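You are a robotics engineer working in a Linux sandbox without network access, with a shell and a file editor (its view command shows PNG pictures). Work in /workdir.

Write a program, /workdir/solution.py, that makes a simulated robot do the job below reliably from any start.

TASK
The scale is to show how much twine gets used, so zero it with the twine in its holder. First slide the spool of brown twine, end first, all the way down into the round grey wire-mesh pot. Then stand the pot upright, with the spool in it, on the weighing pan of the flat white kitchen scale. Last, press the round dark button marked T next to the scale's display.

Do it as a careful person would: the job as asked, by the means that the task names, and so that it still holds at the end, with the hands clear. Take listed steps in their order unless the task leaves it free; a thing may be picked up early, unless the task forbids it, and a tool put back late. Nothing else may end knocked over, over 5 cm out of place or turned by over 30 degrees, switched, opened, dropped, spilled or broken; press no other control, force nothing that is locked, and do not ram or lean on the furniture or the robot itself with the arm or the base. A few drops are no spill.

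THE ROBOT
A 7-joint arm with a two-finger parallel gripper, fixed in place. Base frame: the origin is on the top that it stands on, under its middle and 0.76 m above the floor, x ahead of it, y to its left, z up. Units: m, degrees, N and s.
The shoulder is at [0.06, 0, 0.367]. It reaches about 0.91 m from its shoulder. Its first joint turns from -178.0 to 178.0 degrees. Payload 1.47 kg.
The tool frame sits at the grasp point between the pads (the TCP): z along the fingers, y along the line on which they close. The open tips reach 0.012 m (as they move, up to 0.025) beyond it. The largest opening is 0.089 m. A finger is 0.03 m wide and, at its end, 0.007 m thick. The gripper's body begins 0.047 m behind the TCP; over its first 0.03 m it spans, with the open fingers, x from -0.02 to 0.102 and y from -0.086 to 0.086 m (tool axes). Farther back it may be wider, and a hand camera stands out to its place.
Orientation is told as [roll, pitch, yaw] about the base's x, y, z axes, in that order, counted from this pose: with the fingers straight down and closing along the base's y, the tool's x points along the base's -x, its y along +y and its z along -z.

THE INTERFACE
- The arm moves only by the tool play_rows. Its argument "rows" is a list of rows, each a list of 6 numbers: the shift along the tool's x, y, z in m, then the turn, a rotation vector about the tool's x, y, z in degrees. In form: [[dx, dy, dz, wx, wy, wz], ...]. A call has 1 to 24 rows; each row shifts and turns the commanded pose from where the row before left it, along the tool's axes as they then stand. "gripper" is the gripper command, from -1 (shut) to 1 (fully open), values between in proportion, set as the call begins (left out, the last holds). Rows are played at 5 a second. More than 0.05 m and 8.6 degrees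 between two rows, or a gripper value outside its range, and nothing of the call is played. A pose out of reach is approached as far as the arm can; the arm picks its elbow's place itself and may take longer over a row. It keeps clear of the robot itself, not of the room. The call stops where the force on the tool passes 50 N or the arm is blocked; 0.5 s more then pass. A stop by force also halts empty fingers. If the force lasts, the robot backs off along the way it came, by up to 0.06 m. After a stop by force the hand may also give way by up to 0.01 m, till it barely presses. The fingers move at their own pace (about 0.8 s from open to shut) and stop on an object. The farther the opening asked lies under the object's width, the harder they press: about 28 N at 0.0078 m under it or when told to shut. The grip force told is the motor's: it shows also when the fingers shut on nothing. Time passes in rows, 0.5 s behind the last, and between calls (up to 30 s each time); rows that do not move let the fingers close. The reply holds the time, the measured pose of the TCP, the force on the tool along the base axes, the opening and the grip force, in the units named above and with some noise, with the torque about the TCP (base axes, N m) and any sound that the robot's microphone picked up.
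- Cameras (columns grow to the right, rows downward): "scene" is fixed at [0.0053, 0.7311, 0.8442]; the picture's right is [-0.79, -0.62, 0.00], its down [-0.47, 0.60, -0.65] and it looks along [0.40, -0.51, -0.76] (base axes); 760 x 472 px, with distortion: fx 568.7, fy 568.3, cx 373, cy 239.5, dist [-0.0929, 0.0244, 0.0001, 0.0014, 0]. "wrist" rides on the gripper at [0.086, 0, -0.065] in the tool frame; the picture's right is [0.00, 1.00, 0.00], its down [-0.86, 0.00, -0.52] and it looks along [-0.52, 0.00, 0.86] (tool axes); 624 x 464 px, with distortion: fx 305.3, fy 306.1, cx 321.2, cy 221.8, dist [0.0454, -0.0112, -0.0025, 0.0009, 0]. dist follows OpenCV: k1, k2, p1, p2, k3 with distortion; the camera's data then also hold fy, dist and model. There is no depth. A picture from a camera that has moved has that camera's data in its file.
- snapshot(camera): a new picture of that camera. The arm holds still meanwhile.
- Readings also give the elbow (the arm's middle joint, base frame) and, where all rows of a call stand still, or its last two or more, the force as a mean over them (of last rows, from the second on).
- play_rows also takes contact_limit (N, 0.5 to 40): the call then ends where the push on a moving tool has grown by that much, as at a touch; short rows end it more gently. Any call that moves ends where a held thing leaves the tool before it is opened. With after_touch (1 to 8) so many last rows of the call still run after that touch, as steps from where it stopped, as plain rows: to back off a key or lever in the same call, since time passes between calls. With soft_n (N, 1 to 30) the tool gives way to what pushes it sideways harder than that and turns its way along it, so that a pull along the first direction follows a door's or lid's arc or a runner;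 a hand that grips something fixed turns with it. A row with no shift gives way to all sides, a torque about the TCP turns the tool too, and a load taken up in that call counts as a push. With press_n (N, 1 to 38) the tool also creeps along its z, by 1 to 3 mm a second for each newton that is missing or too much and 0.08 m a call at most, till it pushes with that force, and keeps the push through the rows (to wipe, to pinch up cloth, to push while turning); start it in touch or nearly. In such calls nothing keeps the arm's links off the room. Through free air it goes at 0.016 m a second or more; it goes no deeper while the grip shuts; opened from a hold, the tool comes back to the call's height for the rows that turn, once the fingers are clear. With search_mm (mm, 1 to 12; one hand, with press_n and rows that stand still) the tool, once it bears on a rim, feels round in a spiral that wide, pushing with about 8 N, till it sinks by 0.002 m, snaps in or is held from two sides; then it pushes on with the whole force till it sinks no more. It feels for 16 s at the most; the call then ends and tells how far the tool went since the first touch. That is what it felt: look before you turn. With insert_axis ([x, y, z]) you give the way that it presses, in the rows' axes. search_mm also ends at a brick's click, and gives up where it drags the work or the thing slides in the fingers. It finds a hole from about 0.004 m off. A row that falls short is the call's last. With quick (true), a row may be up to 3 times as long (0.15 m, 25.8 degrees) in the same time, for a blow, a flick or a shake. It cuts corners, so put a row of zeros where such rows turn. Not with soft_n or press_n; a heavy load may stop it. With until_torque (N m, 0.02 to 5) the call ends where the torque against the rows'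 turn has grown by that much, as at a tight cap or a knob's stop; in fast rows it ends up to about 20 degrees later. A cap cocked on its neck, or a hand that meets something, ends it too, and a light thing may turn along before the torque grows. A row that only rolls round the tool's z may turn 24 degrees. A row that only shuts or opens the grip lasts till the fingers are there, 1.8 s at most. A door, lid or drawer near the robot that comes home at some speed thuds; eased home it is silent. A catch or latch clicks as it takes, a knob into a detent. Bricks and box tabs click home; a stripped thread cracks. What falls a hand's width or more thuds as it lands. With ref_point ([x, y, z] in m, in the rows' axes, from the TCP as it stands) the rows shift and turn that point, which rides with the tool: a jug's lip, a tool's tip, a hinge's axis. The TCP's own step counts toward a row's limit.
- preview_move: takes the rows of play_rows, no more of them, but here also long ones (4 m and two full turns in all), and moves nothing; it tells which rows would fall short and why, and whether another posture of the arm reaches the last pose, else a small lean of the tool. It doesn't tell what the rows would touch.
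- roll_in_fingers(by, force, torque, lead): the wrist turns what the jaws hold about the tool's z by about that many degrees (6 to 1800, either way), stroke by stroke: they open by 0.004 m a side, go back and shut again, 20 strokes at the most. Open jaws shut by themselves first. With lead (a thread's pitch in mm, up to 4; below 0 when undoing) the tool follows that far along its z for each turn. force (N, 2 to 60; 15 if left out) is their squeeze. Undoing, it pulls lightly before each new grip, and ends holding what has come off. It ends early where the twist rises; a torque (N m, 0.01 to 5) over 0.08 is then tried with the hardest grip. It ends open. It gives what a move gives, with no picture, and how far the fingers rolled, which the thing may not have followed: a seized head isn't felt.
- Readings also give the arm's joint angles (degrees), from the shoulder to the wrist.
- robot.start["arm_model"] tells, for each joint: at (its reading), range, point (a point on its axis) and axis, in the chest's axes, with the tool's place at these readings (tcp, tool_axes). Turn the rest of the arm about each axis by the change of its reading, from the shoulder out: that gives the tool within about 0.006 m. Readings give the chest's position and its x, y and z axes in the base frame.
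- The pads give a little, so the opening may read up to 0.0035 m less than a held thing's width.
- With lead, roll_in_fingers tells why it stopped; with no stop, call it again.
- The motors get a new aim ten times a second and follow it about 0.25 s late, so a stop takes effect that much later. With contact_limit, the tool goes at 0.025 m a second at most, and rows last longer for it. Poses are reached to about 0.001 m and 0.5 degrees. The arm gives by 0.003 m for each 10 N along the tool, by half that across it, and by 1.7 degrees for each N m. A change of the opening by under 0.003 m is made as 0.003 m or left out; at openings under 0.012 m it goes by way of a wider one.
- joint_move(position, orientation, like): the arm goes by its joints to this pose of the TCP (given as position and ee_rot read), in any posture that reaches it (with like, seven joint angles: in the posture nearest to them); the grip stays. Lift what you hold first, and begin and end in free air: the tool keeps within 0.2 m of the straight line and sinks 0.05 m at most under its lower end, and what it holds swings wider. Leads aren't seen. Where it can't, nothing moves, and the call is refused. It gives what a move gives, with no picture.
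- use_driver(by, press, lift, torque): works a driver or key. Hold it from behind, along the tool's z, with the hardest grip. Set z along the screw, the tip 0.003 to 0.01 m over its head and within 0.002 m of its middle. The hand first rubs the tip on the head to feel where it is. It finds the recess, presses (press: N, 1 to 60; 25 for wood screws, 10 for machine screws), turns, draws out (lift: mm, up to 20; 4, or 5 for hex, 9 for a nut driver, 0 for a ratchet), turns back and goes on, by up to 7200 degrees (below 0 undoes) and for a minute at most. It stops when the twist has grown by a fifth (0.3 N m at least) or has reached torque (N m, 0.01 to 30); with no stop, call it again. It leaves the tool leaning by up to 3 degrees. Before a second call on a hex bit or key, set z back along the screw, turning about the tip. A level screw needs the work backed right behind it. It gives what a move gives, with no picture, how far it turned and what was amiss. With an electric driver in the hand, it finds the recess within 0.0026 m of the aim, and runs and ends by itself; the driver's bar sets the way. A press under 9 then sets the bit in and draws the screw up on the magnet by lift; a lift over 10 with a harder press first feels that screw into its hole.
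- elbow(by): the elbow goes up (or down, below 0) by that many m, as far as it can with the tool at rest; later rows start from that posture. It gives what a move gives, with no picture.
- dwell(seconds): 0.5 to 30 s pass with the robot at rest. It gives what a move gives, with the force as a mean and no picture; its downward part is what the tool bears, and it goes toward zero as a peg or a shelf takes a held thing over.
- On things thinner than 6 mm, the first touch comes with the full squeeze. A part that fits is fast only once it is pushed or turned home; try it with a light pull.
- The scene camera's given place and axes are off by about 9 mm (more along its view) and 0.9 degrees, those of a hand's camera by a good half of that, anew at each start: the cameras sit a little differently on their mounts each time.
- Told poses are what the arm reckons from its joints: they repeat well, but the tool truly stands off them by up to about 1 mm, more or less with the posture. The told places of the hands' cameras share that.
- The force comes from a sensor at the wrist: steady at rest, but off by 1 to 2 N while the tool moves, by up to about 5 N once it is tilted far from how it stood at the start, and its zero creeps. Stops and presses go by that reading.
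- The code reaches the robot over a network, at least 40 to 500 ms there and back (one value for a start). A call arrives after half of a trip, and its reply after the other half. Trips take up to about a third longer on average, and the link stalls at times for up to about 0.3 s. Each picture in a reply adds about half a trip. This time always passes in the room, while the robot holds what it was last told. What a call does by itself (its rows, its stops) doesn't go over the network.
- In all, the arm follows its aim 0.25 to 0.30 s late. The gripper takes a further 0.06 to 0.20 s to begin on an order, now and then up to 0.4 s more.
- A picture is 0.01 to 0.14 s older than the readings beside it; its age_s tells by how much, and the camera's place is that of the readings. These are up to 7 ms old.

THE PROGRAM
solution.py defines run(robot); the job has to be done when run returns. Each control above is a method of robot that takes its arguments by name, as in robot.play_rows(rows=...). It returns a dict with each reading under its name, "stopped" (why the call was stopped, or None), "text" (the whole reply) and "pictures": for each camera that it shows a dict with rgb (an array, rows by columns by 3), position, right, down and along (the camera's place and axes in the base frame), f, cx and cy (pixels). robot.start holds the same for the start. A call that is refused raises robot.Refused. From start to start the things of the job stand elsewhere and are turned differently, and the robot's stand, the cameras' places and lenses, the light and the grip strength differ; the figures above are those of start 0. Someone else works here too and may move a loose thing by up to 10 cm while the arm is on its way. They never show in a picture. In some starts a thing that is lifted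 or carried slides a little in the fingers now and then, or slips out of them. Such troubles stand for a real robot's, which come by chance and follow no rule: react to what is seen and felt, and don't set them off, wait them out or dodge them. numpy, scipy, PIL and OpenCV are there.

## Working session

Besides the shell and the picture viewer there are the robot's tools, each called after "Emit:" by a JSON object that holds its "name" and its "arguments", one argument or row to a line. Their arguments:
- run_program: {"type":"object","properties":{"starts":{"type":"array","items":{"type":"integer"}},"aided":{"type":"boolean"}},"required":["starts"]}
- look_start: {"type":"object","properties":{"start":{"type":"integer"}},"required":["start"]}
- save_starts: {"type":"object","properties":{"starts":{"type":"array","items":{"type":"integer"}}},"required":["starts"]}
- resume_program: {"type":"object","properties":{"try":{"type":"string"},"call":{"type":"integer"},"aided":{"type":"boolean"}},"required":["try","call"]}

Start 0 reads:
t: 0.0
position: [0.462, 0.0273, 0.2767]
ee_rot: [0.0, 0.0, 0.0]
force: [0.0, 0.0, 0.0]
wrist_torque: [0.0, 0.0, 0.0]
width: 0.0888
finger_force: 0.0
joint angles: [80.8, -30.8, -70.6, 133.7, -33.2, 61.9, -149.8]
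elbow: [0.0869, -0.1409, 0.6276]
chest position: [0.0001, 0.0001, 0.3671]
chest axes: [[1.0, -0.0002, 0.0], [0.0002, 1.0, 0.0], [0.0, 0.0, 1.0]]
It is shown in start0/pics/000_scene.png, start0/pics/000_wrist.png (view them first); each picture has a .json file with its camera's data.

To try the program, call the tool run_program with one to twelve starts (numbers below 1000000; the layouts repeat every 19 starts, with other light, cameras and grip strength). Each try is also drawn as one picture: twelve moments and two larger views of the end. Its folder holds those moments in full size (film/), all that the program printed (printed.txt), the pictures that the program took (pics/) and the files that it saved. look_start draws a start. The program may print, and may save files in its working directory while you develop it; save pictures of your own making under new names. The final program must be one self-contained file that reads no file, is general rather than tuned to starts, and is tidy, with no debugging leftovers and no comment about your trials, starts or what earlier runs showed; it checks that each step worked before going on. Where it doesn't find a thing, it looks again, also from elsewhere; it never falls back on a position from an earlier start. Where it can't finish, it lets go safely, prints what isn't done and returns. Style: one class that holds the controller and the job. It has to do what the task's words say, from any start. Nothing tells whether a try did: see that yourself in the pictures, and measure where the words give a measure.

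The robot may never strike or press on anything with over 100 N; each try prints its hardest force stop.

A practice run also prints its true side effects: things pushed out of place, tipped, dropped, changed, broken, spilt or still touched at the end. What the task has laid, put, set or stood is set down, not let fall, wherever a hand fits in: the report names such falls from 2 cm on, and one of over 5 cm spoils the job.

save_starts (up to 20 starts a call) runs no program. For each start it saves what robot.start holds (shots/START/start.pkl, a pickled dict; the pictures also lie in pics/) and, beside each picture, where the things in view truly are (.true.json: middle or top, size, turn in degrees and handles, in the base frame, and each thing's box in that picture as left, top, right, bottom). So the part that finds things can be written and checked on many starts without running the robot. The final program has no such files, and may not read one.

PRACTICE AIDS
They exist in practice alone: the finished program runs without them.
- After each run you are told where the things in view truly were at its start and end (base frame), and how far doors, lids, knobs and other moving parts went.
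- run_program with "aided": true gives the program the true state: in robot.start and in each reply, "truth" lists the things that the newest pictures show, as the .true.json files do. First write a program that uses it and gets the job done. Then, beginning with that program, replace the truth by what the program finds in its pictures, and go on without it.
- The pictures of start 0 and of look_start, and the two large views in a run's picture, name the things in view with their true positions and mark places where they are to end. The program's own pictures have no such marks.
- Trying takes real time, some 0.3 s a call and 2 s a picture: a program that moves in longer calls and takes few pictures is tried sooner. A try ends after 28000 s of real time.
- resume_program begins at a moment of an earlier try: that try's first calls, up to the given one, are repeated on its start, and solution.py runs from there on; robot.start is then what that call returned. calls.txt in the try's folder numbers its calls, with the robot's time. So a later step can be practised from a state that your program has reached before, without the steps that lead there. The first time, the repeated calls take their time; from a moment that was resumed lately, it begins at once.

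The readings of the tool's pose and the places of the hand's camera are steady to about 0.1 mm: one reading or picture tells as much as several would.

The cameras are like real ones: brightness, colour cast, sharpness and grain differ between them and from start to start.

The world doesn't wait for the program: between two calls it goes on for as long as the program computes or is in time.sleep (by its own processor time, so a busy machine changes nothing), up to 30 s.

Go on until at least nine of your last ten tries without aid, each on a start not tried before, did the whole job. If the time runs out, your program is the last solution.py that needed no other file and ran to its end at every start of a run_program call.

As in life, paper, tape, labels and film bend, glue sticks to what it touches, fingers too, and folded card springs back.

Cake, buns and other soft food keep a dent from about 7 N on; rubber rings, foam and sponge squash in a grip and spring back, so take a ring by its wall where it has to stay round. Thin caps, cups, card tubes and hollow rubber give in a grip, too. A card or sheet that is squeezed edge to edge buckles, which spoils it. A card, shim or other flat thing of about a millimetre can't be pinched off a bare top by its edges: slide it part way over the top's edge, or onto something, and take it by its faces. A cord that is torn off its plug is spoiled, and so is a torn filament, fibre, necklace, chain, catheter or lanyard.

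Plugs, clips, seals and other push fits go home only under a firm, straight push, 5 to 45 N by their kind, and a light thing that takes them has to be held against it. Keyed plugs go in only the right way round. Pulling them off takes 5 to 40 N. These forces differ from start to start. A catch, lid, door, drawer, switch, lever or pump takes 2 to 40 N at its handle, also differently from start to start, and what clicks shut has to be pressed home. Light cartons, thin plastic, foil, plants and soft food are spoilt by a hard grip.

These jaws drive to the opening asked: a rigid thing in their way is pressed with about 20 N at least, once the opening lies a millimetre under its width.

```bash
cd /workdir; ls -laR . | head -50; cat start0/pics/*.json; nproc; free -g; python3 -V; python3 -c "import cv2, scipy, numpy; print(cv2.__version__, scipy.__version__, numpy.__version__)"; pip list 2>/dev/null
```

```text
.:
total 16
drwxr-xr-x  4 agent agent 4096 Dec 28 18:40 .
drwxr-xr-x 22 root  root  4096 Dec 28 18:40 ..
drwxr-xr-x  2 agent agent 4096 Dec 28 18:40 pics
drwxr-xr-x  3 agent agent 4096 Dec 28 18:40 start0

./pics:
total 8
drwxr-xr-x 2 agent agent 4096 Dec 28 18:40 .
drwxr-xr-x 4 agent agent 4096 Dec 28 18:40 ..

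./start0:
total 12
drwxr-xr-x 3 agent agent 4096 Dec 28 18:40 .
drwxr-xr-x 4 agent agent 4096 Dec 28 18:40 ..
drwxr-xr-x 2 agent agent 4096 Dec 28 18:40 pics

./start0/pics:
total 748
drwxr-xr-x 2 agent agent   4096 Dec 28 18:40 .
drwxr-xr-x 3 agent agent   4096 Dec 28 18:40 ..
-rw-r--r-- 1 agent agent    275 Jan  1  1970 000_scene.json
-rw-r--r-- 1 agent agent 424848 Jan  1  1970 000_scene.png
-rw-r--r-- 1 agent agent    274 Jan  1  1970 000_wrist.json
-rw-r--r-- 1 agent agent 323289 Jan  1  1970 000_wrist.png
{"position": [0.0053, 0.7311, 0.8442], "right": [-0.7854, -0.6189, 0.0], "down": [-0.4714, 0.5982, -0.648], "along": [0.4011, -0.509, -0.7616], "f": 568.7, "cx": 373.0, "cy": 239.5, "fy": 568.3, "dist": [-0.0929, 0.0244, 0.0001, 0.0014, 0], "model": "radial", "age_s": 0.085}{"position": [0.3754, 0.0272, 0.3417], "right": [-0.0001, 1.0, -0.0011], "down": [0.856, 0.0008, 0.5169], "along": [0.5169, -0.0009, -0.856], "f": 305.3, "cx": 321.2, "cy": 221.8, "fy": 306.1, "dist": [0.0454, -0.0112, -0.0025, 0.0009, 0], "model": "radial", "age_s": 0.034}2
               total        used        free      shared  buff/cache   available
Mem:               3           0           3           0           0           3
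Swap:              0           0           0
Python 3.13.15
4.12.0 1.16.1 2.3.5
```

View /workdir/start0/pics/000_scene.png

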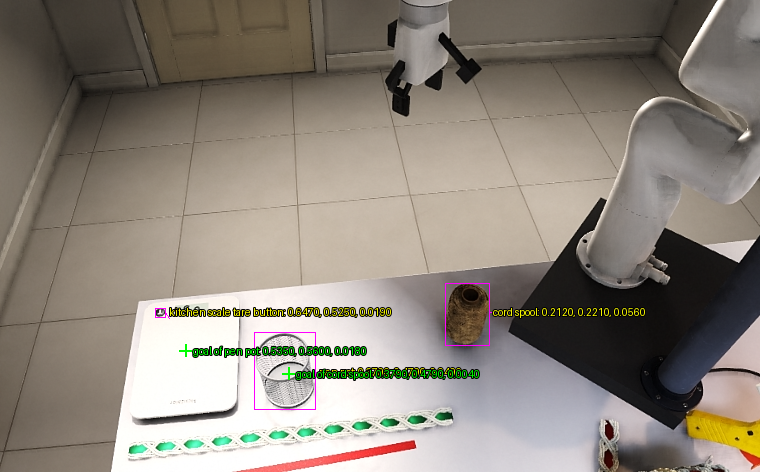

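View /workdir/start0/pics/000_wrist.png

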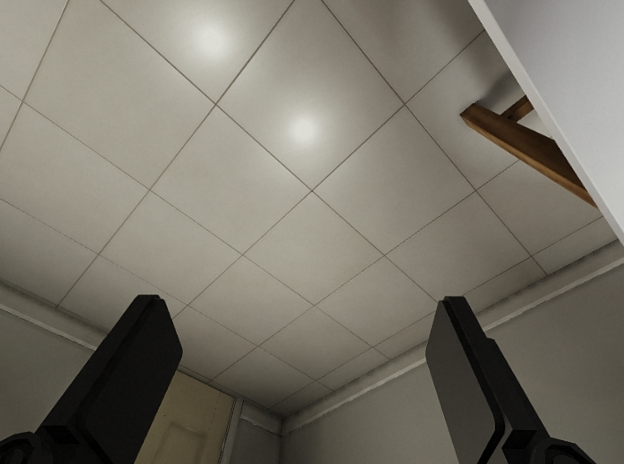

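Emit:
{"name": "save_starts", "arguments": {
  "starts": [0,1,2,3,4,5,6,7,8,9,10,11,12,13,14,15,16,17,18]
}}

```text
shots/0: start.pkl, pics/000_scene.true.json, pics/000_wrist.true.json
shots/1: start.pkl, pics/000_scene.true.json, pics/000_wrist.true.json
shots/2: start.pkl, pics/000_scene.true.json, pics/000_wrist.true.json
shots/3: start.pkl, pics/000_scene.true.json, pics/000_wrist.true.json
shots/4: start.pkl, pics/000_scene.true.json, pics/000_wrist.true.json
shots/5: start.pkl, pics/000_scene.true.json, pics/000_wrist.true.json
shots/6: start.pkl, pics/000_scene.true.json, pics/000_wrist.true.json
shots/7: start.pkl, pics/000_scene.true.json, pics/000_wrist.true.json
shots/8: start.pkl, pics/000_scene.true.json, pics/000_wrist.true.json
shots/9: start.pkl, pics/000_scene.true.json, pics/000_wrist.true.json
shots/10: start.pkl, pics/000_scene.true.json, pics/000_wrist.true.json
shots/11: start.pkl, pics/000_scene.true.json, pics/000_wrist.true.json
shots/12: start.pkl, pics/000_scene.true.json, pics/000_wrist.true.json
shots/13: start.pkl, pics/000_scene.true.json, pics/000_wrist.true.json
shots/14: start.pkl, pics/000_scene.true.json, pics/000_wrist.true.json
shots/15: start.pkl, pics/000_scene.true.json, pics/000_wrist.true.json
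shots/16: start.pkl, pics/000_scene.true.json, pics/000_wrist.true.json
shots/17: start.pkl, pics/000_scene.true.json, pics/000_wrist.true.json
shots/18: start.pkl, pics/000_scene.true.json, pics/000_wrist.true.json
```

```bash
cd /workdir; ls -R shots/0; cat shots/0/pics/*.true.json; python3 -c "
import pickle
s=pickle.load(open('shots/0/start.pkl','rb'))
for k,v in s.items():
    if k=='pictures':
        for c,p in v.items():
            print(c,{a:(b.shape if hasattr(b,'shape') else b) for a,b in p.items()})
    else: print(k,repr(v))
"
```

```text
shots/0:
pics
start.pkl

shots/0/pics:
000_scene.json
000_scene.png
000_scene.true.json
000_wrist.json
000_wrist.png
000_wrist.true.json
{"time_s": 0.0, "things": [{"name": "cord spool", "centre": [0.212, 0.221, 0.056], "size": [0.065, 0.064, 0.112], "yaw": -154.0, "tilt": 0, "foot_top_z": [0.0, 0.112], "box": [445, 283, 489, 345]}, {"name": "pen pot", "centre": [0.379, 0.479, 0.049], "size": [0.08, 0.08, 0.098], "yaw": 74.0, "tilt": 0, "foot_top_z": [0.0, 0.098], "box": [254, 332, 315, 409]}, {"name": "kitchen scale pan", "top": [0.535, 0.56, 0.018], "size": [0.146, 0.14], "yaw": 45.0}, {"name": "kitchen scale tare button", "centre": [0.647, 0.525, 0.019], "handles": [[0.647, 0.525, 0.021]], "moves": "slides", "axis": [0.0, 0.0, -1.0], "now": -0.0, "shut_open": [0.0, 0.002], "box": [155, 308, 165, 317]}]}{"time_s": 0.0, "things": [{"name": "cord spool", "centre": [0.212, 0.221, 0.056], "size": [0.065, 0.064, 0.112], "yaw": -154.0, "tilt": 0, "foot_top_z": [0.0, 0.112]}, {"name": "pen pot", "centre": [0.379, 0.479, 0.049], "size": [0.08, 0.08, 0.098], "yaw": 74.0, "tilt": 0, "foot_top_z": [0.0, 0.098]}, {"name": "kitchen scale pan", "top": [0.535, 0.56, 0.018], "size": [0.146, 0.14], "yaw": 45.0}, {"name": "kitchen scale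 tare button", "centre": [0.647, 0.525, 0.019], "handles": [[0.647, 0.525, 0.021]], "moves": "slides", "axis": [0.0, 0.0, -1.0], "now": -0.0, "shut_open": [0.0, 0.002]}]}stopped None
text 't: 0.0\nposition: [0.462, 0.0273, 0.2767]\nee_rot: [0.0, 0.0, 0.0]\nforce: [0.0, 0.0, 0.0]\nwrist_torque: [0.0, 0.0, 0.0]\nwidth: 0.0888\nfinger_force: 0.0\njoint angles: [80.8, -30.8, -70.6, 133.7, -33.2, 61.9, -149.8]\nelbow: [0.0869, -0.1409, 0.6276]\nchest position: [0.0001, 0.0001, 0.3671]\nchest axes: [[1.0, -0.0002, 0.0], [0.0002, 1.0, 0.0], [0.0, 0.0, 1.0]]'
t 0.0
position [0.462, 0.0273, 0.2767]
ee_rot [0.0, 0.0, 0.0]
force [0.0, 0.0, 0.0]
wrist_torque [0.0, 0.0, 0.0]
width 0.0888
finger_force 0.0
joint angles [80.8, -30.8, -70.6, 133.7, -33.2, 61.9, -149.8]
elbow [0.0869, -0.1409, 0.6276]
chest position [0.0001, 0.0001, 0.3671]
chest axes [[1.0, -0.0002, 0.0], [0.0002, 1.0, 0.0], [0.0, 0.0, 1.0]]
scene {'position': (3,), 'right': (3,), 'down': (3,), 'along': (3,), 'f': 568.7, 'cx': 373.0, 'cy': 239.5, 'fy': 568.3, 'dist': (5,), 'model': 'radial', 'age_s': 0.085, 'rgb': (472, 760, 3)}
wrist {'position': (3,), 'right': (3,), 'down': (3,), 'along': (3,), 'f': 305.3, 'cx': 321.2, 'cy': 221.8, 'fy': 306.1, 'dist': (5,), 'model': 'radial', 'age_s': 0.034, 'rgb': (464, 624, 3)}
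arm_model {'at': [80.77, -30.83, -70.61, 133.74, -33.22, 61.92, -149.78], 'range': [[-175.0, 175.0], [-116.0, 118.0], [-175.0, 175.0], [-3.0, 181.0], [-175.0, 175.0], [-95.0, 178.0], [-175.0, 175.0]], 'point': [[0.06, 0.0, 0.0], [0.06, 0.0, 0.0], [0.0359, -0.1482, 0.2516], [0.0872, -0.1414, 0.2606], [0.3961, -0.0107, 0.1565], [0.3961, -0.0107, 0.1565], [0.4618, 0.0275, 0.0595]], 'axis': [[0.0, 0.0, 1.0], [-0.9871, 0.1604, 0.0], [-0.0822, -0.5058, 0.8587], [-0.1978, 0.8528, 0.4834], [0.7626, 0.4438, -0.4707], [-0.5029, 0.8643, 0.0001], [0.0, 0.0001, -1.0]], 'slides': [False, False, False, False, False, False, False], 'tcp': [0.4618, 0.0275, -0.0903], 'tool_axes': [[-1.0, 0.0005, 0.0], [0.0005, 1.0, 0.0001], [0.0, 0.0001, -1.0]]}
```

```bash
cd /workdir; mkdir -p work; cat > work/mont.py <<'E'
import pickle, json, numpy as np, cv2, sys
def load(i):
    return pickle.load(open(f'/workdir/shots/{i}/start.pkl','rb'))
def truth(i):
    return json.load(open(f'/workdir/shots/{i}/pics/000_scene.true.json'))['things']
if __name__=='__main__':
    for i in range(19):
        s=load(i); print(i, s['position'], s['ee_rot'], s['joint angles'], np.round(s['pictures']['scene']['position'],2), np.round(s['pictures']['scene']['along'],2), s['pictures']['scene']['f'],s['pictures']['scene']['rgb'].shape)
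        for t in truth(i): print('    ',{k:v for k,v in t.items() if k in('name','centre','top','size','yaw','tilt')})
    for k in range(5):
        ims=[]
        for i in range(4*k,4*k+4):
            im=load(min(i,18))['pictures']['scene']['rgb'][:,:,::-1].copy()
            cv2.putText(im,str(i),(10,30),0,1,(0,0,255),2); ims.append(im)
        cv2.imwrite(f'work/m{k}.png',np.vstack([np.hstack(ims[:2]),np.hstack(ims[2:])]))
E
python3 work/mont.py
```

```text
0 [0.462, 0.0273, 0.2767] [0.0, 0.0, 0.0] [80.8, -30.8, -70.6, 133.7, -33.2, 61.9, -149.8] [0.01 0.73 0.84] [ 0.4  -0.51 -0.76] 568.7 (472, 760, 3)
     {'name': 'cord spool', 'centre': [0.212, 0.221, 0.056], 'size': [0.065, 0.064, 0.112], 'yaw': -154.0, 'tilt': 0}
     {'name': 'pen pot', 'centre': [0.379, 0.479, 0.049], 'size': [0.08, 0.08, 0.098], 'yaw': 74.0, 'tilt': 0}
     {'name': 'kitchen scale pan', 'top': [0.535, 0.56, 0.018], 'size': [0.146, 0.14], 'yaw': 45.0}
     {'name': 'kitchen scale tare button', 'centre': [0.647, 0.525, 0.019]}
1 [0.3793, -0.3725, 0.2499] [0.0, 0.0, 0.0] [-45.1, 9.0, -4.5, 119.3, 0.9, 51.7, 129.9] [0.42 0.3  0.71] [-0.17 -0.77 -0.62] 585.8 (472, 760, 3)
     {'name': 'cord spool', 'centre': [0.313, -0.209, 0.056], 'size': [0.065, 0.064, 0.112], 'yaw': 173.0, 'tilt': 0}
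     {'name': 'pen pot', 'centre': [0.429, -0.325, 0.049], 'size': [0.08, 0.08, 0.098], 'yaw': -62.0, 'tilt': 0}
     {'name': 'kitchen scale pan', 'top': [0.513, -0.487, 0.018], 'size': [0.146, 0.14], 'yaw': -45.0}
     {'name': 'kitchen scale tare button', 'centre': [0.478, -0.6, 0.019]}
     {'name': 'green and white spare braid', 'centre': [0.467, -0.247, 0.003]}
     {'name': 'kitchen scale', 'centre': [0.5, -0.5, 0.009], 'size': [0.17, 0.22, 0.018], 'yaw': -45.0, 'tilt': 0}
     {'name': 'length of red ribbon', 'centre': [0.512, -0.223, 0.0]}
     {'name': 'length of white cord', 'centre': [0.543, -0.161, 0.002]}
     {'name': 'clothes peg', 'centre': [0.595, -0.089, 0.005], 'size': [0.072, 0.006, 0.01], 'yaw': 95.0, 'tilt': 0}
     {'name': 'peg jaw', 'centre': [0.601, -0.084, 0.005]}
2 [0.2573, -0.2743, 0.2323] [0.0, 0.0, -0.2] [-59.6, -17.5, 5.4, 151.6, 2.3, 45.8, 124.1] [0.67 0.39 0.82] [-0.25 -0.51 -0.82] 531.7 (472, 760, 3)
     {'name': 'cord spool', 'centre': [0.34, -0.078, 0.056], 'size': [0.065, 0.064, 0.112], 'yaw': -141.0, 'tilt': 0}
     {'name': 'pen pot', 'centre': [0.405, 0.034, 0.049], 'size': [0.08, 0.08, 0.098], 'yaw': -115.0, 'tilt': 0}
     {'name': 'kitchen scale pan', 'top': [0.669, 0.018, 0.018], 'size': [0.146, 0.14], 'yaw': 0.0}
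     {'name': 'kitchen scale tare button', 'centre': [0.724, -0.086, 0.019]}
3 [0.5193, -0.1241, 0.2443] [0.0, 0.0, 0.0] [-120.2, -55.4, 88.0, 118.3, 58.0, 75.9, 124.9] [ 0.75 -0.67  0.73] [-0.45  0.48 -0.75] 483.7 (472, 760, 3)
     {'name': 'cord spool', 'centre': [0.255, -0.187, 0.056], 'size': [0.065, 0.064, 0.112], 'yaw': -79.0, 'tilt': 0}
     {'name': 'pen pot', 'centre': [0.24, -0.354, 0.049], 'size': [0.08, 0.08, 0.098], 'yaw': -52.0, 'tilt': 0}
     {'name': 'kitchen scale pan', 'top': [0.473, -0.447, 0.018], 'size': [0.146, 0.14], 'yaw': -45.0}
     {'name': 'kitchen scale tare button', 'centre': [0.438, -0.559, 0.019]}
     {'name': 'red and white braid', 'centre': [0.429, 0.082, 0.087]}
     {'name': 'flat-back pearl', 'centre': [0.657, -0.053, 0.006], 'size': [0.009, 0.009, 0.005], 'yaw': -45.0, 'tilt': 0}
     {'name': 'flat-back pearl', 'centre': [0.692, -0.071, 0.006], 'size': [0.009, 0.009, 0.005], 'yaw': -45.0, 'tilt': 0}
     {'name': 'ribbon rose', 'centre': [0.674, -0.019, 0.01], 'size': [0.023, 0.023, 0.012], 'yaw': 49.0, 'tilt': 0}
     {'name': 'flat-back pearl', 'centre': [0.709, -0.109, 0.006], 'size': [0.009, 0.009, 0.005], 'yaw': -45.0, 'tilt': 0}
     {'name': 'ribbon rose', 'centre': [0.699, -0.033, 0.01], 'size': [0.023, 0.023, 0.012], 'yaw': 62.0, 'tilt': 0}
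     {'name': 'flat-back pearl', 'centre': [0.732, -0.116, 0.006], 'size': [0.009, 0.009, 0.005], 'yaw': -45.0, 'tilt': 0}
     {'name': 'ribbon rose', 'centre': [0.733, -0.064, 0.01], 'size': [0.023, 0.023, 0.012], 'yaw': -12.0, 'tilt': 0}
     {'name': 'unfinished rope basket', 'centre': [0.43, 0.132, 0.089], 'size': [0.18, 0.18, 0.111], 'yaw': 137.0, 'tilt': 86}
     {'name': 'trim tray', 'centre': [0.732, -0.06, 0.009], 'size': [0.2, 0.15, 0.018], 'yaw': -45.0, 'tilt': 0}
     {'name': 'flat-back pearl', 'centre': [0.747, -0.148, 0.006], 'size': [0.009, 0.009, 0.005], 'yaw': -45.0, 'tilt': 0}
     {'name': 'clothes peg', 'centre': [0.736, -0.23, 0.005], 'size': [0.072, 0.006, 0.01], 'yaw': 95.0, 'tilt': 0}
4 [0.4805, -0.0203, 0.3187] [0.0, 0.0, -0.1] [-94.3, 45.7, 108.1, 124.4, -44.1, 77.8, -147.5] [0.05 0.41 0.9 ] [ 0.4  -0.49 -0.77] 527.8 (472, 760, 3)
     {'name': 'cord spool', 'centre': [0.252, 0.047, 0.056], 'size': [0.065, 0.064, 0.112], 'yaw': -124.0, 'tilt': 0}
     {'name': 'pen pot', 'centre': [0.631, -0.052, 0.049], 'size': [0.08, 0.08, 0.098], 'yaw': -118.0, 'tilt': 0}
     {'name': 'kitchen scale pan', 'top': [0.845, 0.018, 0.018], 'size': [0.146, 0.14], 'yaw': 0.0}
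     {'name': 'kitchen scale tare button', 'centre': [0.9, -0.086, 0.019]}
     {'name': 'loaded glue stick', 'centre': [0.231, 0.268, 0.113]}
     {'name': 'red and white braid', 'centre': [0.445, 0.362, 0.087]}
5 [0.4487, 0.2898, 0.2961] [0.0, 0.0, 0.0] [25.1, 4.7, 12.0, 116.8, -1.2, 58.6, -142.4] [0.16 0.78 0.8 ] [ 0.24 -0.5  -0.83] 585.8 (472, 760, 3)
     {'name': 'cord spool', 'centre': [0.429, 0.32, 0.056], 'size': [0.065, 0.064, 0.112], 'yaw': -62.0, 'tilt': 0}
     {'name': 'pen pot', 'centre': [0.297, 0.359, 0.049], 'size': [0.08, 0.08, 0.098], 'yaw': 7.0, 'tilt': 0}
     {'name': 'kitchen scale pan', 'top': [0.497, 0.522, 0.018], 'size': [0.146, 0.14], 'yaw': 45.0}
     {'name': 'kitchen scale tare button', 'centre': [0.609, 0.487, 0.019]}
     {'name': 'kitchen scale', 'centre': [0.509, 0.509, 0.009], 'size': [0.17, 0.22, 0.018], 'yaw': 45.0, 'tilt': 0}
     {'name': 'green and white spare braid', 'centre': [0.318, 0.537, 0.003]}
     {'name': 'length of red ribbon', 'centre': [0.294, 0.583, 0.0]}
6 [0.301, -0.2364, 0.2274] [0.0, 0.0, 0.0] [-50.2, -17.0, 5.8, 152.1, 2.4, 44.8, 133.7] [-0.01 -0.85  0.59] [ 0.51  0.65 -0.56] 585.8 (472, 760, 3)
     {'name': 'cord spool', 'centre': [0.429, -0.149, 0.056], 'size': [0.065, 0.064, 0.112], 'yaw': -17.0, 'tilt': 0}
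     {'name': 'pen pot', 'centre': [0.375, -0.314, 0.049], 'size': [0.08, 0.08, 0.098], 'yaw': 173.0, 'tilt': 0}
     {'name': 'kitchen scale pan', 'top': [0.51, -0.484, 0.018], 'size': [0.146, 0.14], 'yaw': -45.0}
     {'name': 'kitchen scale tare button', 'centre': [0.475, -0.597, 0.019]}
     {'name': 'red and white braid', 'centre': [0.429, 0.082, 0.087]}
     {'name': 'kitchen scale', 'centre': [0.497, -0.497, 0.009], 'size': [0.17, 0.22, 0.018], 'yaw': -45.0, 'tilt': 0}
     {'name': 'green and white spare braid', 'centre': [0.608, -0.389, 0.003]}
     {'name': 'unfinished rope basket', 'centre': [0.43, 0.132, 0.089], 'size': [0.18, 0.18, 0.111], 'yaw': 137.0, 'tilt': 86}
     {'name': 'loaded glue stick', 'centre': [0.211, 0.168, 0.113]}
     {'name': 'length of red ribbon', 'centre': [0.654, -0.365, 0.0]}
     {'name': 'length of white cord', 'centre': [0.685, -0.303, 0.002]}
7 [0.3101, -0.2863, 0.2636] [0.0, 0.0, -0.1] [-54.6, -12.5, 5.6, 141.1, 1.6, 51.2, 130.0] [ 0.63 -0.8   0.72] [-0.18  0.78 -0.6 ] 585.8 (472, 760, 3)
     {'name': 'cord spool', 'centre': [0.282, -0.088, 0.056], 'size': [0.065, 0.064, 0.112], 'yaw': -31.0, 'tilt': 0}
     {'name': 'pen pot', 'centre': [0.386, -0.092, 0.049], 'size': [0.08, 0.08, 0.098], 'yaw': -99.0, 'tilt': 0}
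     {'name': 'kitchen scale pan', 'top': [0.749, 0.018, 0.018], 'size': [0.146, 0.14], 'yaw': 0.0}
     {'name': 'kitchen scale tare button', 'centre': [0.804, -0.086, 0.019]}
8 [0.021, -0.4665, 0.2966] [-0.1, 0.0, 0.0] [-94.2, 1.5, -0.7, 120.4, 0.0, 58.1, 85.1] [ 0.83 -0.84  0.73] [-0.54  0.43 -0.73] 470.0 (472, 760, 3)
     {'name': 'cord spool', 'centre': [0.315, -0.344, 0.056], 'size': [0.065, 0.064, 0.112], 'yaw': -142.0, 'tilt': 0}
     {'name': 'pen pot', 'centre': [0.468, -0.348, 0.049], 'size': [0.08, 0.08, 0.098], 'yaw': 134.0, 'tilt': 0}
     {'name': 'kitchen scale pan', 'top': [0.577, -0.551, 0.018], 'size': [0.146, 0.14], 'yaw': -45.0}
     {'name': 'kitchen scale tare button', 'centre': [0.542, -0.663, 0.019]}
9 [0.3042, 0.4295, 0.3217] [0.0, 0.0, 0.0] [53.5, 5.0, 7.1, 112.0, -0.7, 63.1, -119.0] [ 0.62 -0.21  0.72] [-0.31  0.71 -0.64] 585.8 (472, 760, 3)
     {'name': 'cord spool', 'centre': [0.279, 0.351, 0.056], 'size': [0.065, 0.064, 0.112], 'yaw': 94.0, 'tilt': 0}
     {'name': 'pen pot', 'centre': [0.361, 0.27, 0.049], 'size': [0.08, 0.08, 0.098], 'yaw': -3.0, 'tilt': 0}
     {'name': 'kitchen scale pan', 'top': [0.546, 0.571, 0.018], 'size': [0.146, 0.14], 'yaw': 45.0}
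     {'name': 'kitchen scale tare button', 'centre': [0.658, 0.537, 0.019]}
     {'name': 'green and white spare braid', 'centre': [0.318, 0.537, 0.003]}
     {'name': 'length of red ribbon', 'centre': [0.294, 0.583, 0.0]}
     {'name': 'length of white cord', 'centre': [0.232, 0.614, 0.002]}
     {'name': 'kitchen scale', 'centre': [0.559, 0.558, 0.009], 'size': [0.17, 0.22, 0.018], 'yaw': 45.0, 'tilt': 0}
     {'name': 'clothes peg', 'centre': [0.16, 0.666, 0.005], 'size': [0.072, 0.006, 0.01], 'yaw': -175.0, 'tilt': 0}
     {'name': 'peg jaw', 'centre': [0.155, 0.672, 0.005]}
10 [0.445, -0.1274, 0.2881] [0.0, 0.0, 0.1] [-106.5, -51.9, 72.6, 129.9, 50.3, 77.6, 122.0] [0.76 0.43 0.92] [-0.19 -0.47 -0.86] 585.8 (472, 760, 3)
     {'name': 'cord spool', 'centre': [0.232, 0.017, 0.056], 'size': [0.065, 0.064, 0.112], 'yaw': -49.0, 'tilt': 0}
     {'name': 'pen pot', 'centre': [0.581, -0.011, 0.049], 'size': [0.08, 0.08, 0.098], 'yaw': -95.0, 'tilt': 0}
     {'name': 'kitchen scale pan', 'top': [0.805, 0.018, 0.018], 'size': [0.146, 0.14], 'yaw': 0.0}
     {'name': 'kitchen scale tare button', 'centre': [0.86, -0.086, 0.019]}
11 [0.0878, -0.3879, 0.3185] [-0.1, 0.1, 0.1] [-91.6, -15.0, 5.3, 134.0, 1.5, 60.9, 92.8] [ 0.99 -0.18  0.65] [-0.77 -0.18 -0.61] 535.2 (472, 760, 3)
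     {'name': 'cord spool', 'centre': [0.343, -0.159, 0.056], 'size': [0.065, 0.064, 0.112], 'yaw': 158.0, 'tilt': 0}
     {'name': 'pen pot', 'centre': [0.155, -0.264, 0.049], 'size': [0.08, 0.08, 0.098], 'yaw': 100.0, 'tilt': 0}
     {'name': 'kitchen scale pan', 'top': [0.519, -0.493, 0.018], 'size': [0.146, 0.14], 'yaw': -45.0}
     {'name': 'kitchen scale tare button', 'centre': [0.484, -0.605, 0.019]}
12 [0.0059, 0.48, 0.2959] [0.0, 0.1, -0.1] [91.0, 4.3, 5.5, 117.2, -0.4, 58.5, -83.2] [ 0.76 -0.09  0.65] [-0.52  0.63 -0.57] 564.3 (472, 760, 3)
     {'name': 'cord spool', 'centre': [0.424, 0.309, 0.056], 'size': [0.065, 0.064, 0.112], 'yaw': -80.0, 'tilt': 0}
     {'name': 'pen pot', 'centre': [0.26, 0.344, 0.049], 'size': [0.08, 0.08, 0.098], 'yaw': 42.0, 'tilt': 0}
     {'name': 'kitchen scale pan', 'top': [0.547, 0.572, 0.018], 'size': [0.146, 0.14], 'yaw': 45.0}
     {'name': 'kitchen scale tare button', 'centre': [0.659, 0.537, 0.019]}
     {'name': 'red and white braid', 'centre': [-0.153, 0.359, 0.087]}
     {'name': 'flat-back pearl', 'centre': [-0.018, 0.586, 0.006], 'size': [0.009, 0.009, 0.005], 'yaw': 45.0, 'tilt': 0}
     {'name': 'ribbon rose', 'centre': [-0.051, 0.603, 0.01], 'size': [0.023, 0.023, 0.012], 'yaw': 139.0, 'tilt': 0}
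     {'name': 'flat-back pearl', 'centre': [0.001, 0.622, 0.006], 'size': [0.009, 0.009, 0.005], 'yaw': 45.0, 'tilt': 0}
     {'name': 'ribbon rose', 'centre': [-0.037, 0.629, 0.01], 'size': [0.023, 0.023, 0.012], 'yaw': 152.0, 'tilt': 0}
     {'name': 'unfinished rope basket', 'centre': [-0.202, 0.359, 0.089], 'size': [0.18, 0.18, 0.111], 'yaw': -133.0, 'tilt': 86}
     {'name': 'flat-back pearl', 'centre': [0.038, 0.638, 0.006], 'size': [0.009, 0.009, 0.005], 'yaw': 45.0, 'tilt': 0}
     {'name': 'ribbon rose', 'centre': [-0.006, 0.663, 0.01], 'size': [0.023, 0.023, 0.012], 'yaw': 78.0, 'tilt': 0}
     {'name': 'trim tray', 'centre': [-0.01, 0.661, 0.009], 'size': [0.2, 0.15, 0.018], 'yaw': 45.0, 'tilt': 0}
     {'name': 'flat-back pearl', 'centre': [0.046, 0.661, 0.006], 'size': [0.009, 0.009, 0.005], 'yaw': 45.0, 'tilt': 0}
     {'name': 'ribbon bow', 'centre': [-0.079, 0.645, 0.008], 'size': [0.044, 0.032, 0.008], 'yaw': 73.0, 'tilt': 0}
     {'name': 'flat-back pearl', 'centre': [0.078, 0.676, 0.006], 'size': [0.009, 0.009, 0.005], 'yaw': 45.0, 'tilt': 0}
13 [0.138, 0.4569, 0.2604] [0.0, 0.0, 0.0] [75.1, 3.3, 5.3, 124.6, -0.4, 52.1, -99.4] [ 0.83 -0.21  0.64] [-0.61  0.56 -0.56] 506.9 (472, 760, 3)
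     {'name': 'cord spool', 'centre': [0.258, 0.06, 0.056], 'size': [0.065, 0.064, 0.112], 'yaw': 165.0, 'tilt': 0}
     {'name': 'pen pot', 'centre': [0.323, 0.16, 0.049], 'size': [0.08, 0.08, 0.098], 'yaw': 47.0, 'tilt': 0}
     {'name': 'kitchen scale pan', 'top': [0.544, 0.498, 0.018], 'size': [0.146, 0.14], 'yaw': 45.0}
     {'name': 'kitchen scale tare button', 'centre': [0.656, 0.464, 0.019]}
     {'name': 'red and white braid', 'centre': [0.059, 0.5, 0.087]}
     {'name': 'unfinished rope basket', 'centre': [0.01, 0.501, 0.089], 'size': [0.18, 0.18, 0.111], 'yaw': -133.0, 'tilt': 86}
     {'name': 'loaded glue stick', 'centre': [-0.026, 0.282, 0.113]}
     {'name': 'glue gun', 'centre': [-0.047, 0.313, 0.066], 'size': [0.139, 0.2, 0.132], 'yaw': 45.0, 'tilt': 0}
     {'name': 'flat-back pearl', 'centre': [0.195, 0.728, 0.006], 'size': [0.009, 0.009, 0.005], 'yaw': 45.0, 'tilt': 0}
     {'name': 'ribbon rose', 'centre': [0.161, 0.745, 0.01], 'size': [0.023, 0.023, 0.012], 'yaw': 139.0, 'tilt': 0}
     {'name': 'ribbon rose', 'centre': [0.175, 0.77, 0.01], 'size': [0.023, 0.023, 0.012], 'yaw': 152.0, 'tilt': 0}
     {'name': 'flat-back pearl', 'centre': [0.213, 0.763, 0.006], 'size': [0.009, 0.009, 0.005], 'yaw': 45.0, 'tilt': 0}
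     {'name': 'ribbon bow', 'centre': [0.133, 0.786, 0.008], 'size': [0.044, 0.032, 0.008], 'yaw': 73.0, 'tilt': 0}
     {'name': 'flat-back pearl', 'centre': [0.25, 0.779, 0.006], 'size': [0.009, 0.009, 0.005], 'yaw': 45.0, 'tilt': 0}
     {'name': 'ribbon rose', 'centre': [0.206, 0.804, 0.01], 'size': [0.023, 0.023, 0.012], 'yaw': 78.0, 'tilt': 0}
     {'name': 'trim tray', 'centre': [0.202, 0.803, 0.009], 'size': [0.2, 0.15, 0.018], 'yaw': 45.0, 'tilt': 0}
14 [0.4597, 0.0549, 0.2779] [0.0, 0.0, 0.0] [86.0, -32.5, -71.2, 133.3, -34.8, 63.0, -144.6] [0.91 0.67 0.8 ] [-0.52 -0.37 -0.77] 480.2 (472, 760, 3)
     {'name': 'cord spool', 'centre': [0.195, 0.195, 0.056], 'size': [0.065, 0.064, 0.112], 'yaw': 77.0, 'tilt': 0}
     {'name': 'pen pot', 'centre': [0.354, 0.424, 0.049], 'size': [0.08, 0.08, 0.098], 'yaw': 4.0, 'tilt': 0}
     {'name': 'kitchen scale pan', 'top': [0.55, 0.575, 0.018], 'size': [0.146, 0.14], 'yaw': 45.0}
     {'name': 'kitchen scale tare button', 'centre': [0.663, 0.541, 0.019]}
15 [-0.0065, -0.4132, 0.237] [0.0, -0.1, -0.2] [-100.0, -2.4, 0.8, 135.7, 0.2, 46.7, 80.9] [ 0.73 -0.17  0.94] [-0.42 -0.31 -0.85] 585.8 (472, 760, 3)
     {'name': 'cord spool', 'centre': [0.151, -0.214, 0.056], 'size': [0.065, 0.064, 0.112], 'yaw': 60.0, 'tilt': 0}
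     {'name': 'pen pot', 'centre': [0.455, -0.394, 0.049], 'size': [0.08, 0.08, 0.098], 'yaw': -159.0, 'tilt': 0}
     {'name': 'kitchen scale pan', 'top': [0.566, -0.541, 0.018], 'size': [0.146, 0.14], 'yaw': -45.0}
     {'name': 'kitchen scale tare button', 'centre': [0.532, -0.653, 0.019]}
16 [-0.1651, 0.4324, 0.2957] [0.0, 0.0, 0.0] [72.5, 7.4, 46.6, 116.1, -6.2, 58.9, -57.9] [0.68 0.5  0.67] [-0.81  0.04 -0.58] 585.8 (472, 760, 3)
     {'name': 'cord spool', 'centre': [0.021, 0.567, 0.056], 'size': [0.065, 0.064, 0.112], 'yaw': -1.0, 'tilt': 0}
     {'name': 'pen pot', 'centre': [0.064, 0.284, 0.049], 'size': [0.08, 0.08, 0.098], 'yaw': -20.0, 'tilt': 0}
     {'name': 'kitchen scale pan', 'top': [-0.018, 0.735, 0.018], 'size': [0.146, 0.14], 'yaw': 90.0}
     {'name': 'kitchen scale tare button', 'centre': [0.086, 0.79, 0.019]}
     {'name': 'green and white spare braid', 'centre': [-0.155, 0.605, 0.003]}
     {'name': 'length of red ribbon', 'centre': [-0.204, 0.62, 0.0]}
     {'name': 'length of white cord', 'centre': [-0.27, 0.598, 0.002]}
     {'name': 'clothes peg', 'centre': [-0.358, 0.583, 0.005], 'size': [0.072, 0.006, 0.01], 'yaw': -130.0, 'tilt': 0}
     {'name': 'peg jaw', 'centre': [-0.366, 0.584, 0.005]}
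     {'name': 'red and white braid', 'centre': [-0.362, 0.145, 0.087]}
     {'name': 'ribbon rose', 'centre': [-0.463, 0.39, 0.01], 'size': [0.023, 0.023, 0.012], 'yaw': -176.0, 'tilt': 0}
     {'name': 'ribbon rose', 'centre': [-0.471, 0.418, 0.01], 'size': [0.023, 0.023, 0.012], 'yaw': -163.0, 'tilt': 0}
     {'name': 'ribbon rose', 'centre': [-0.473, 0.464, 0.01], 'size': [0.023, 0.023, 0.012], 'yaw': 123.0, 'tilt': 0}
     {'name': 'trim tray', 'centre': [-0.475, 0.46, 0.009], 'size': [0.2, 0.15, 0.018], 'yaw': 90.0, 'tilt': 0}
     {'name': 'ribbon bow', 'centre': [-0.479, 0.523, 0.008], 'size': [0.044, 0.032, 0.008], 'yaw': -155.0, 'tilt': 0}
     {'name': 'peg jaw', 'centre': [-0.428, 0.624, 0.005]}
17 [0.3773, -0.2841, 0.3099] [0.0, 0.0, 0.0] [-47.6, -7.2, 5.6, 127.7, 0.8, 59.4, 137.5] [ 1.08 -0.22  0.79] [-0.63  0.14 -0.77] 424.5 (472, 760, 3)
     {'name': 'cord spool', 'centre': [0.494, 0.098, 0.056], 'size': [0.065, 0.064, 0.112], 'yaw': -171.0, 'tilt': 0}
     {'name': 'pen pot', 'centre': [0.374, 0.063, 0.049], 'size': [0.08, 0.08, 0.098], 'yaw': -172.0, 'tilt': 0}
     {'name': 'kitchen scale pan', 'top': [0.792, -0.032, 0.018], 'size': [0.146, 0.14], 'yaw': 0.0}
     {'name': 'kitchen scale tare button', 'centre': [0.847, -0.136, 0.019]}
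18 [0.4809, 0.2331, 0.2902] [0.0, 0.0, 0.0] [10.1, 4.5, 19.3, 118.2, -1.8, 57.6, -149.7] [ 0.17 -1.07  0.85] [-0.06  0.85 -0.53] 585.8 (472, 760, 3)
     {'name': 'cord spool', 'centre': [-0.004, -0.184, 0.056], 'size': [0.065, 0.064, 0.112], 'yaw': -72.0, 'tilt': 0}
     {'name': 'pen pot', 'centre': [0.209, 0.14, 0.049], 'size': [0.08, 0.08, 0.098], 'yaw': 143.0, 'tilt': 0}
     {'name': 'kitchen scale pan', 'top': [0.41, 0.226, 0.018], 'size': [0.146, 0.14], 'yaw': 45.0}
     {'name': 'kitchen scale tare button', 'centre': [0.523, 0.192, 0.019]}
     {'name': 'kitchen scale', 'centre': [0.423, 0.213, 0.009], 'size': [0.17, 0.22, 0.018], 'yaw': 45.0, 'tilt': 0}
     {'name': 'green and white spare braid', 'centre': [0.248, 0.325, 0.003]}
     {'name': 'length of red ribbon', 'centre': [0.224, 0.37, 0.0]}
```

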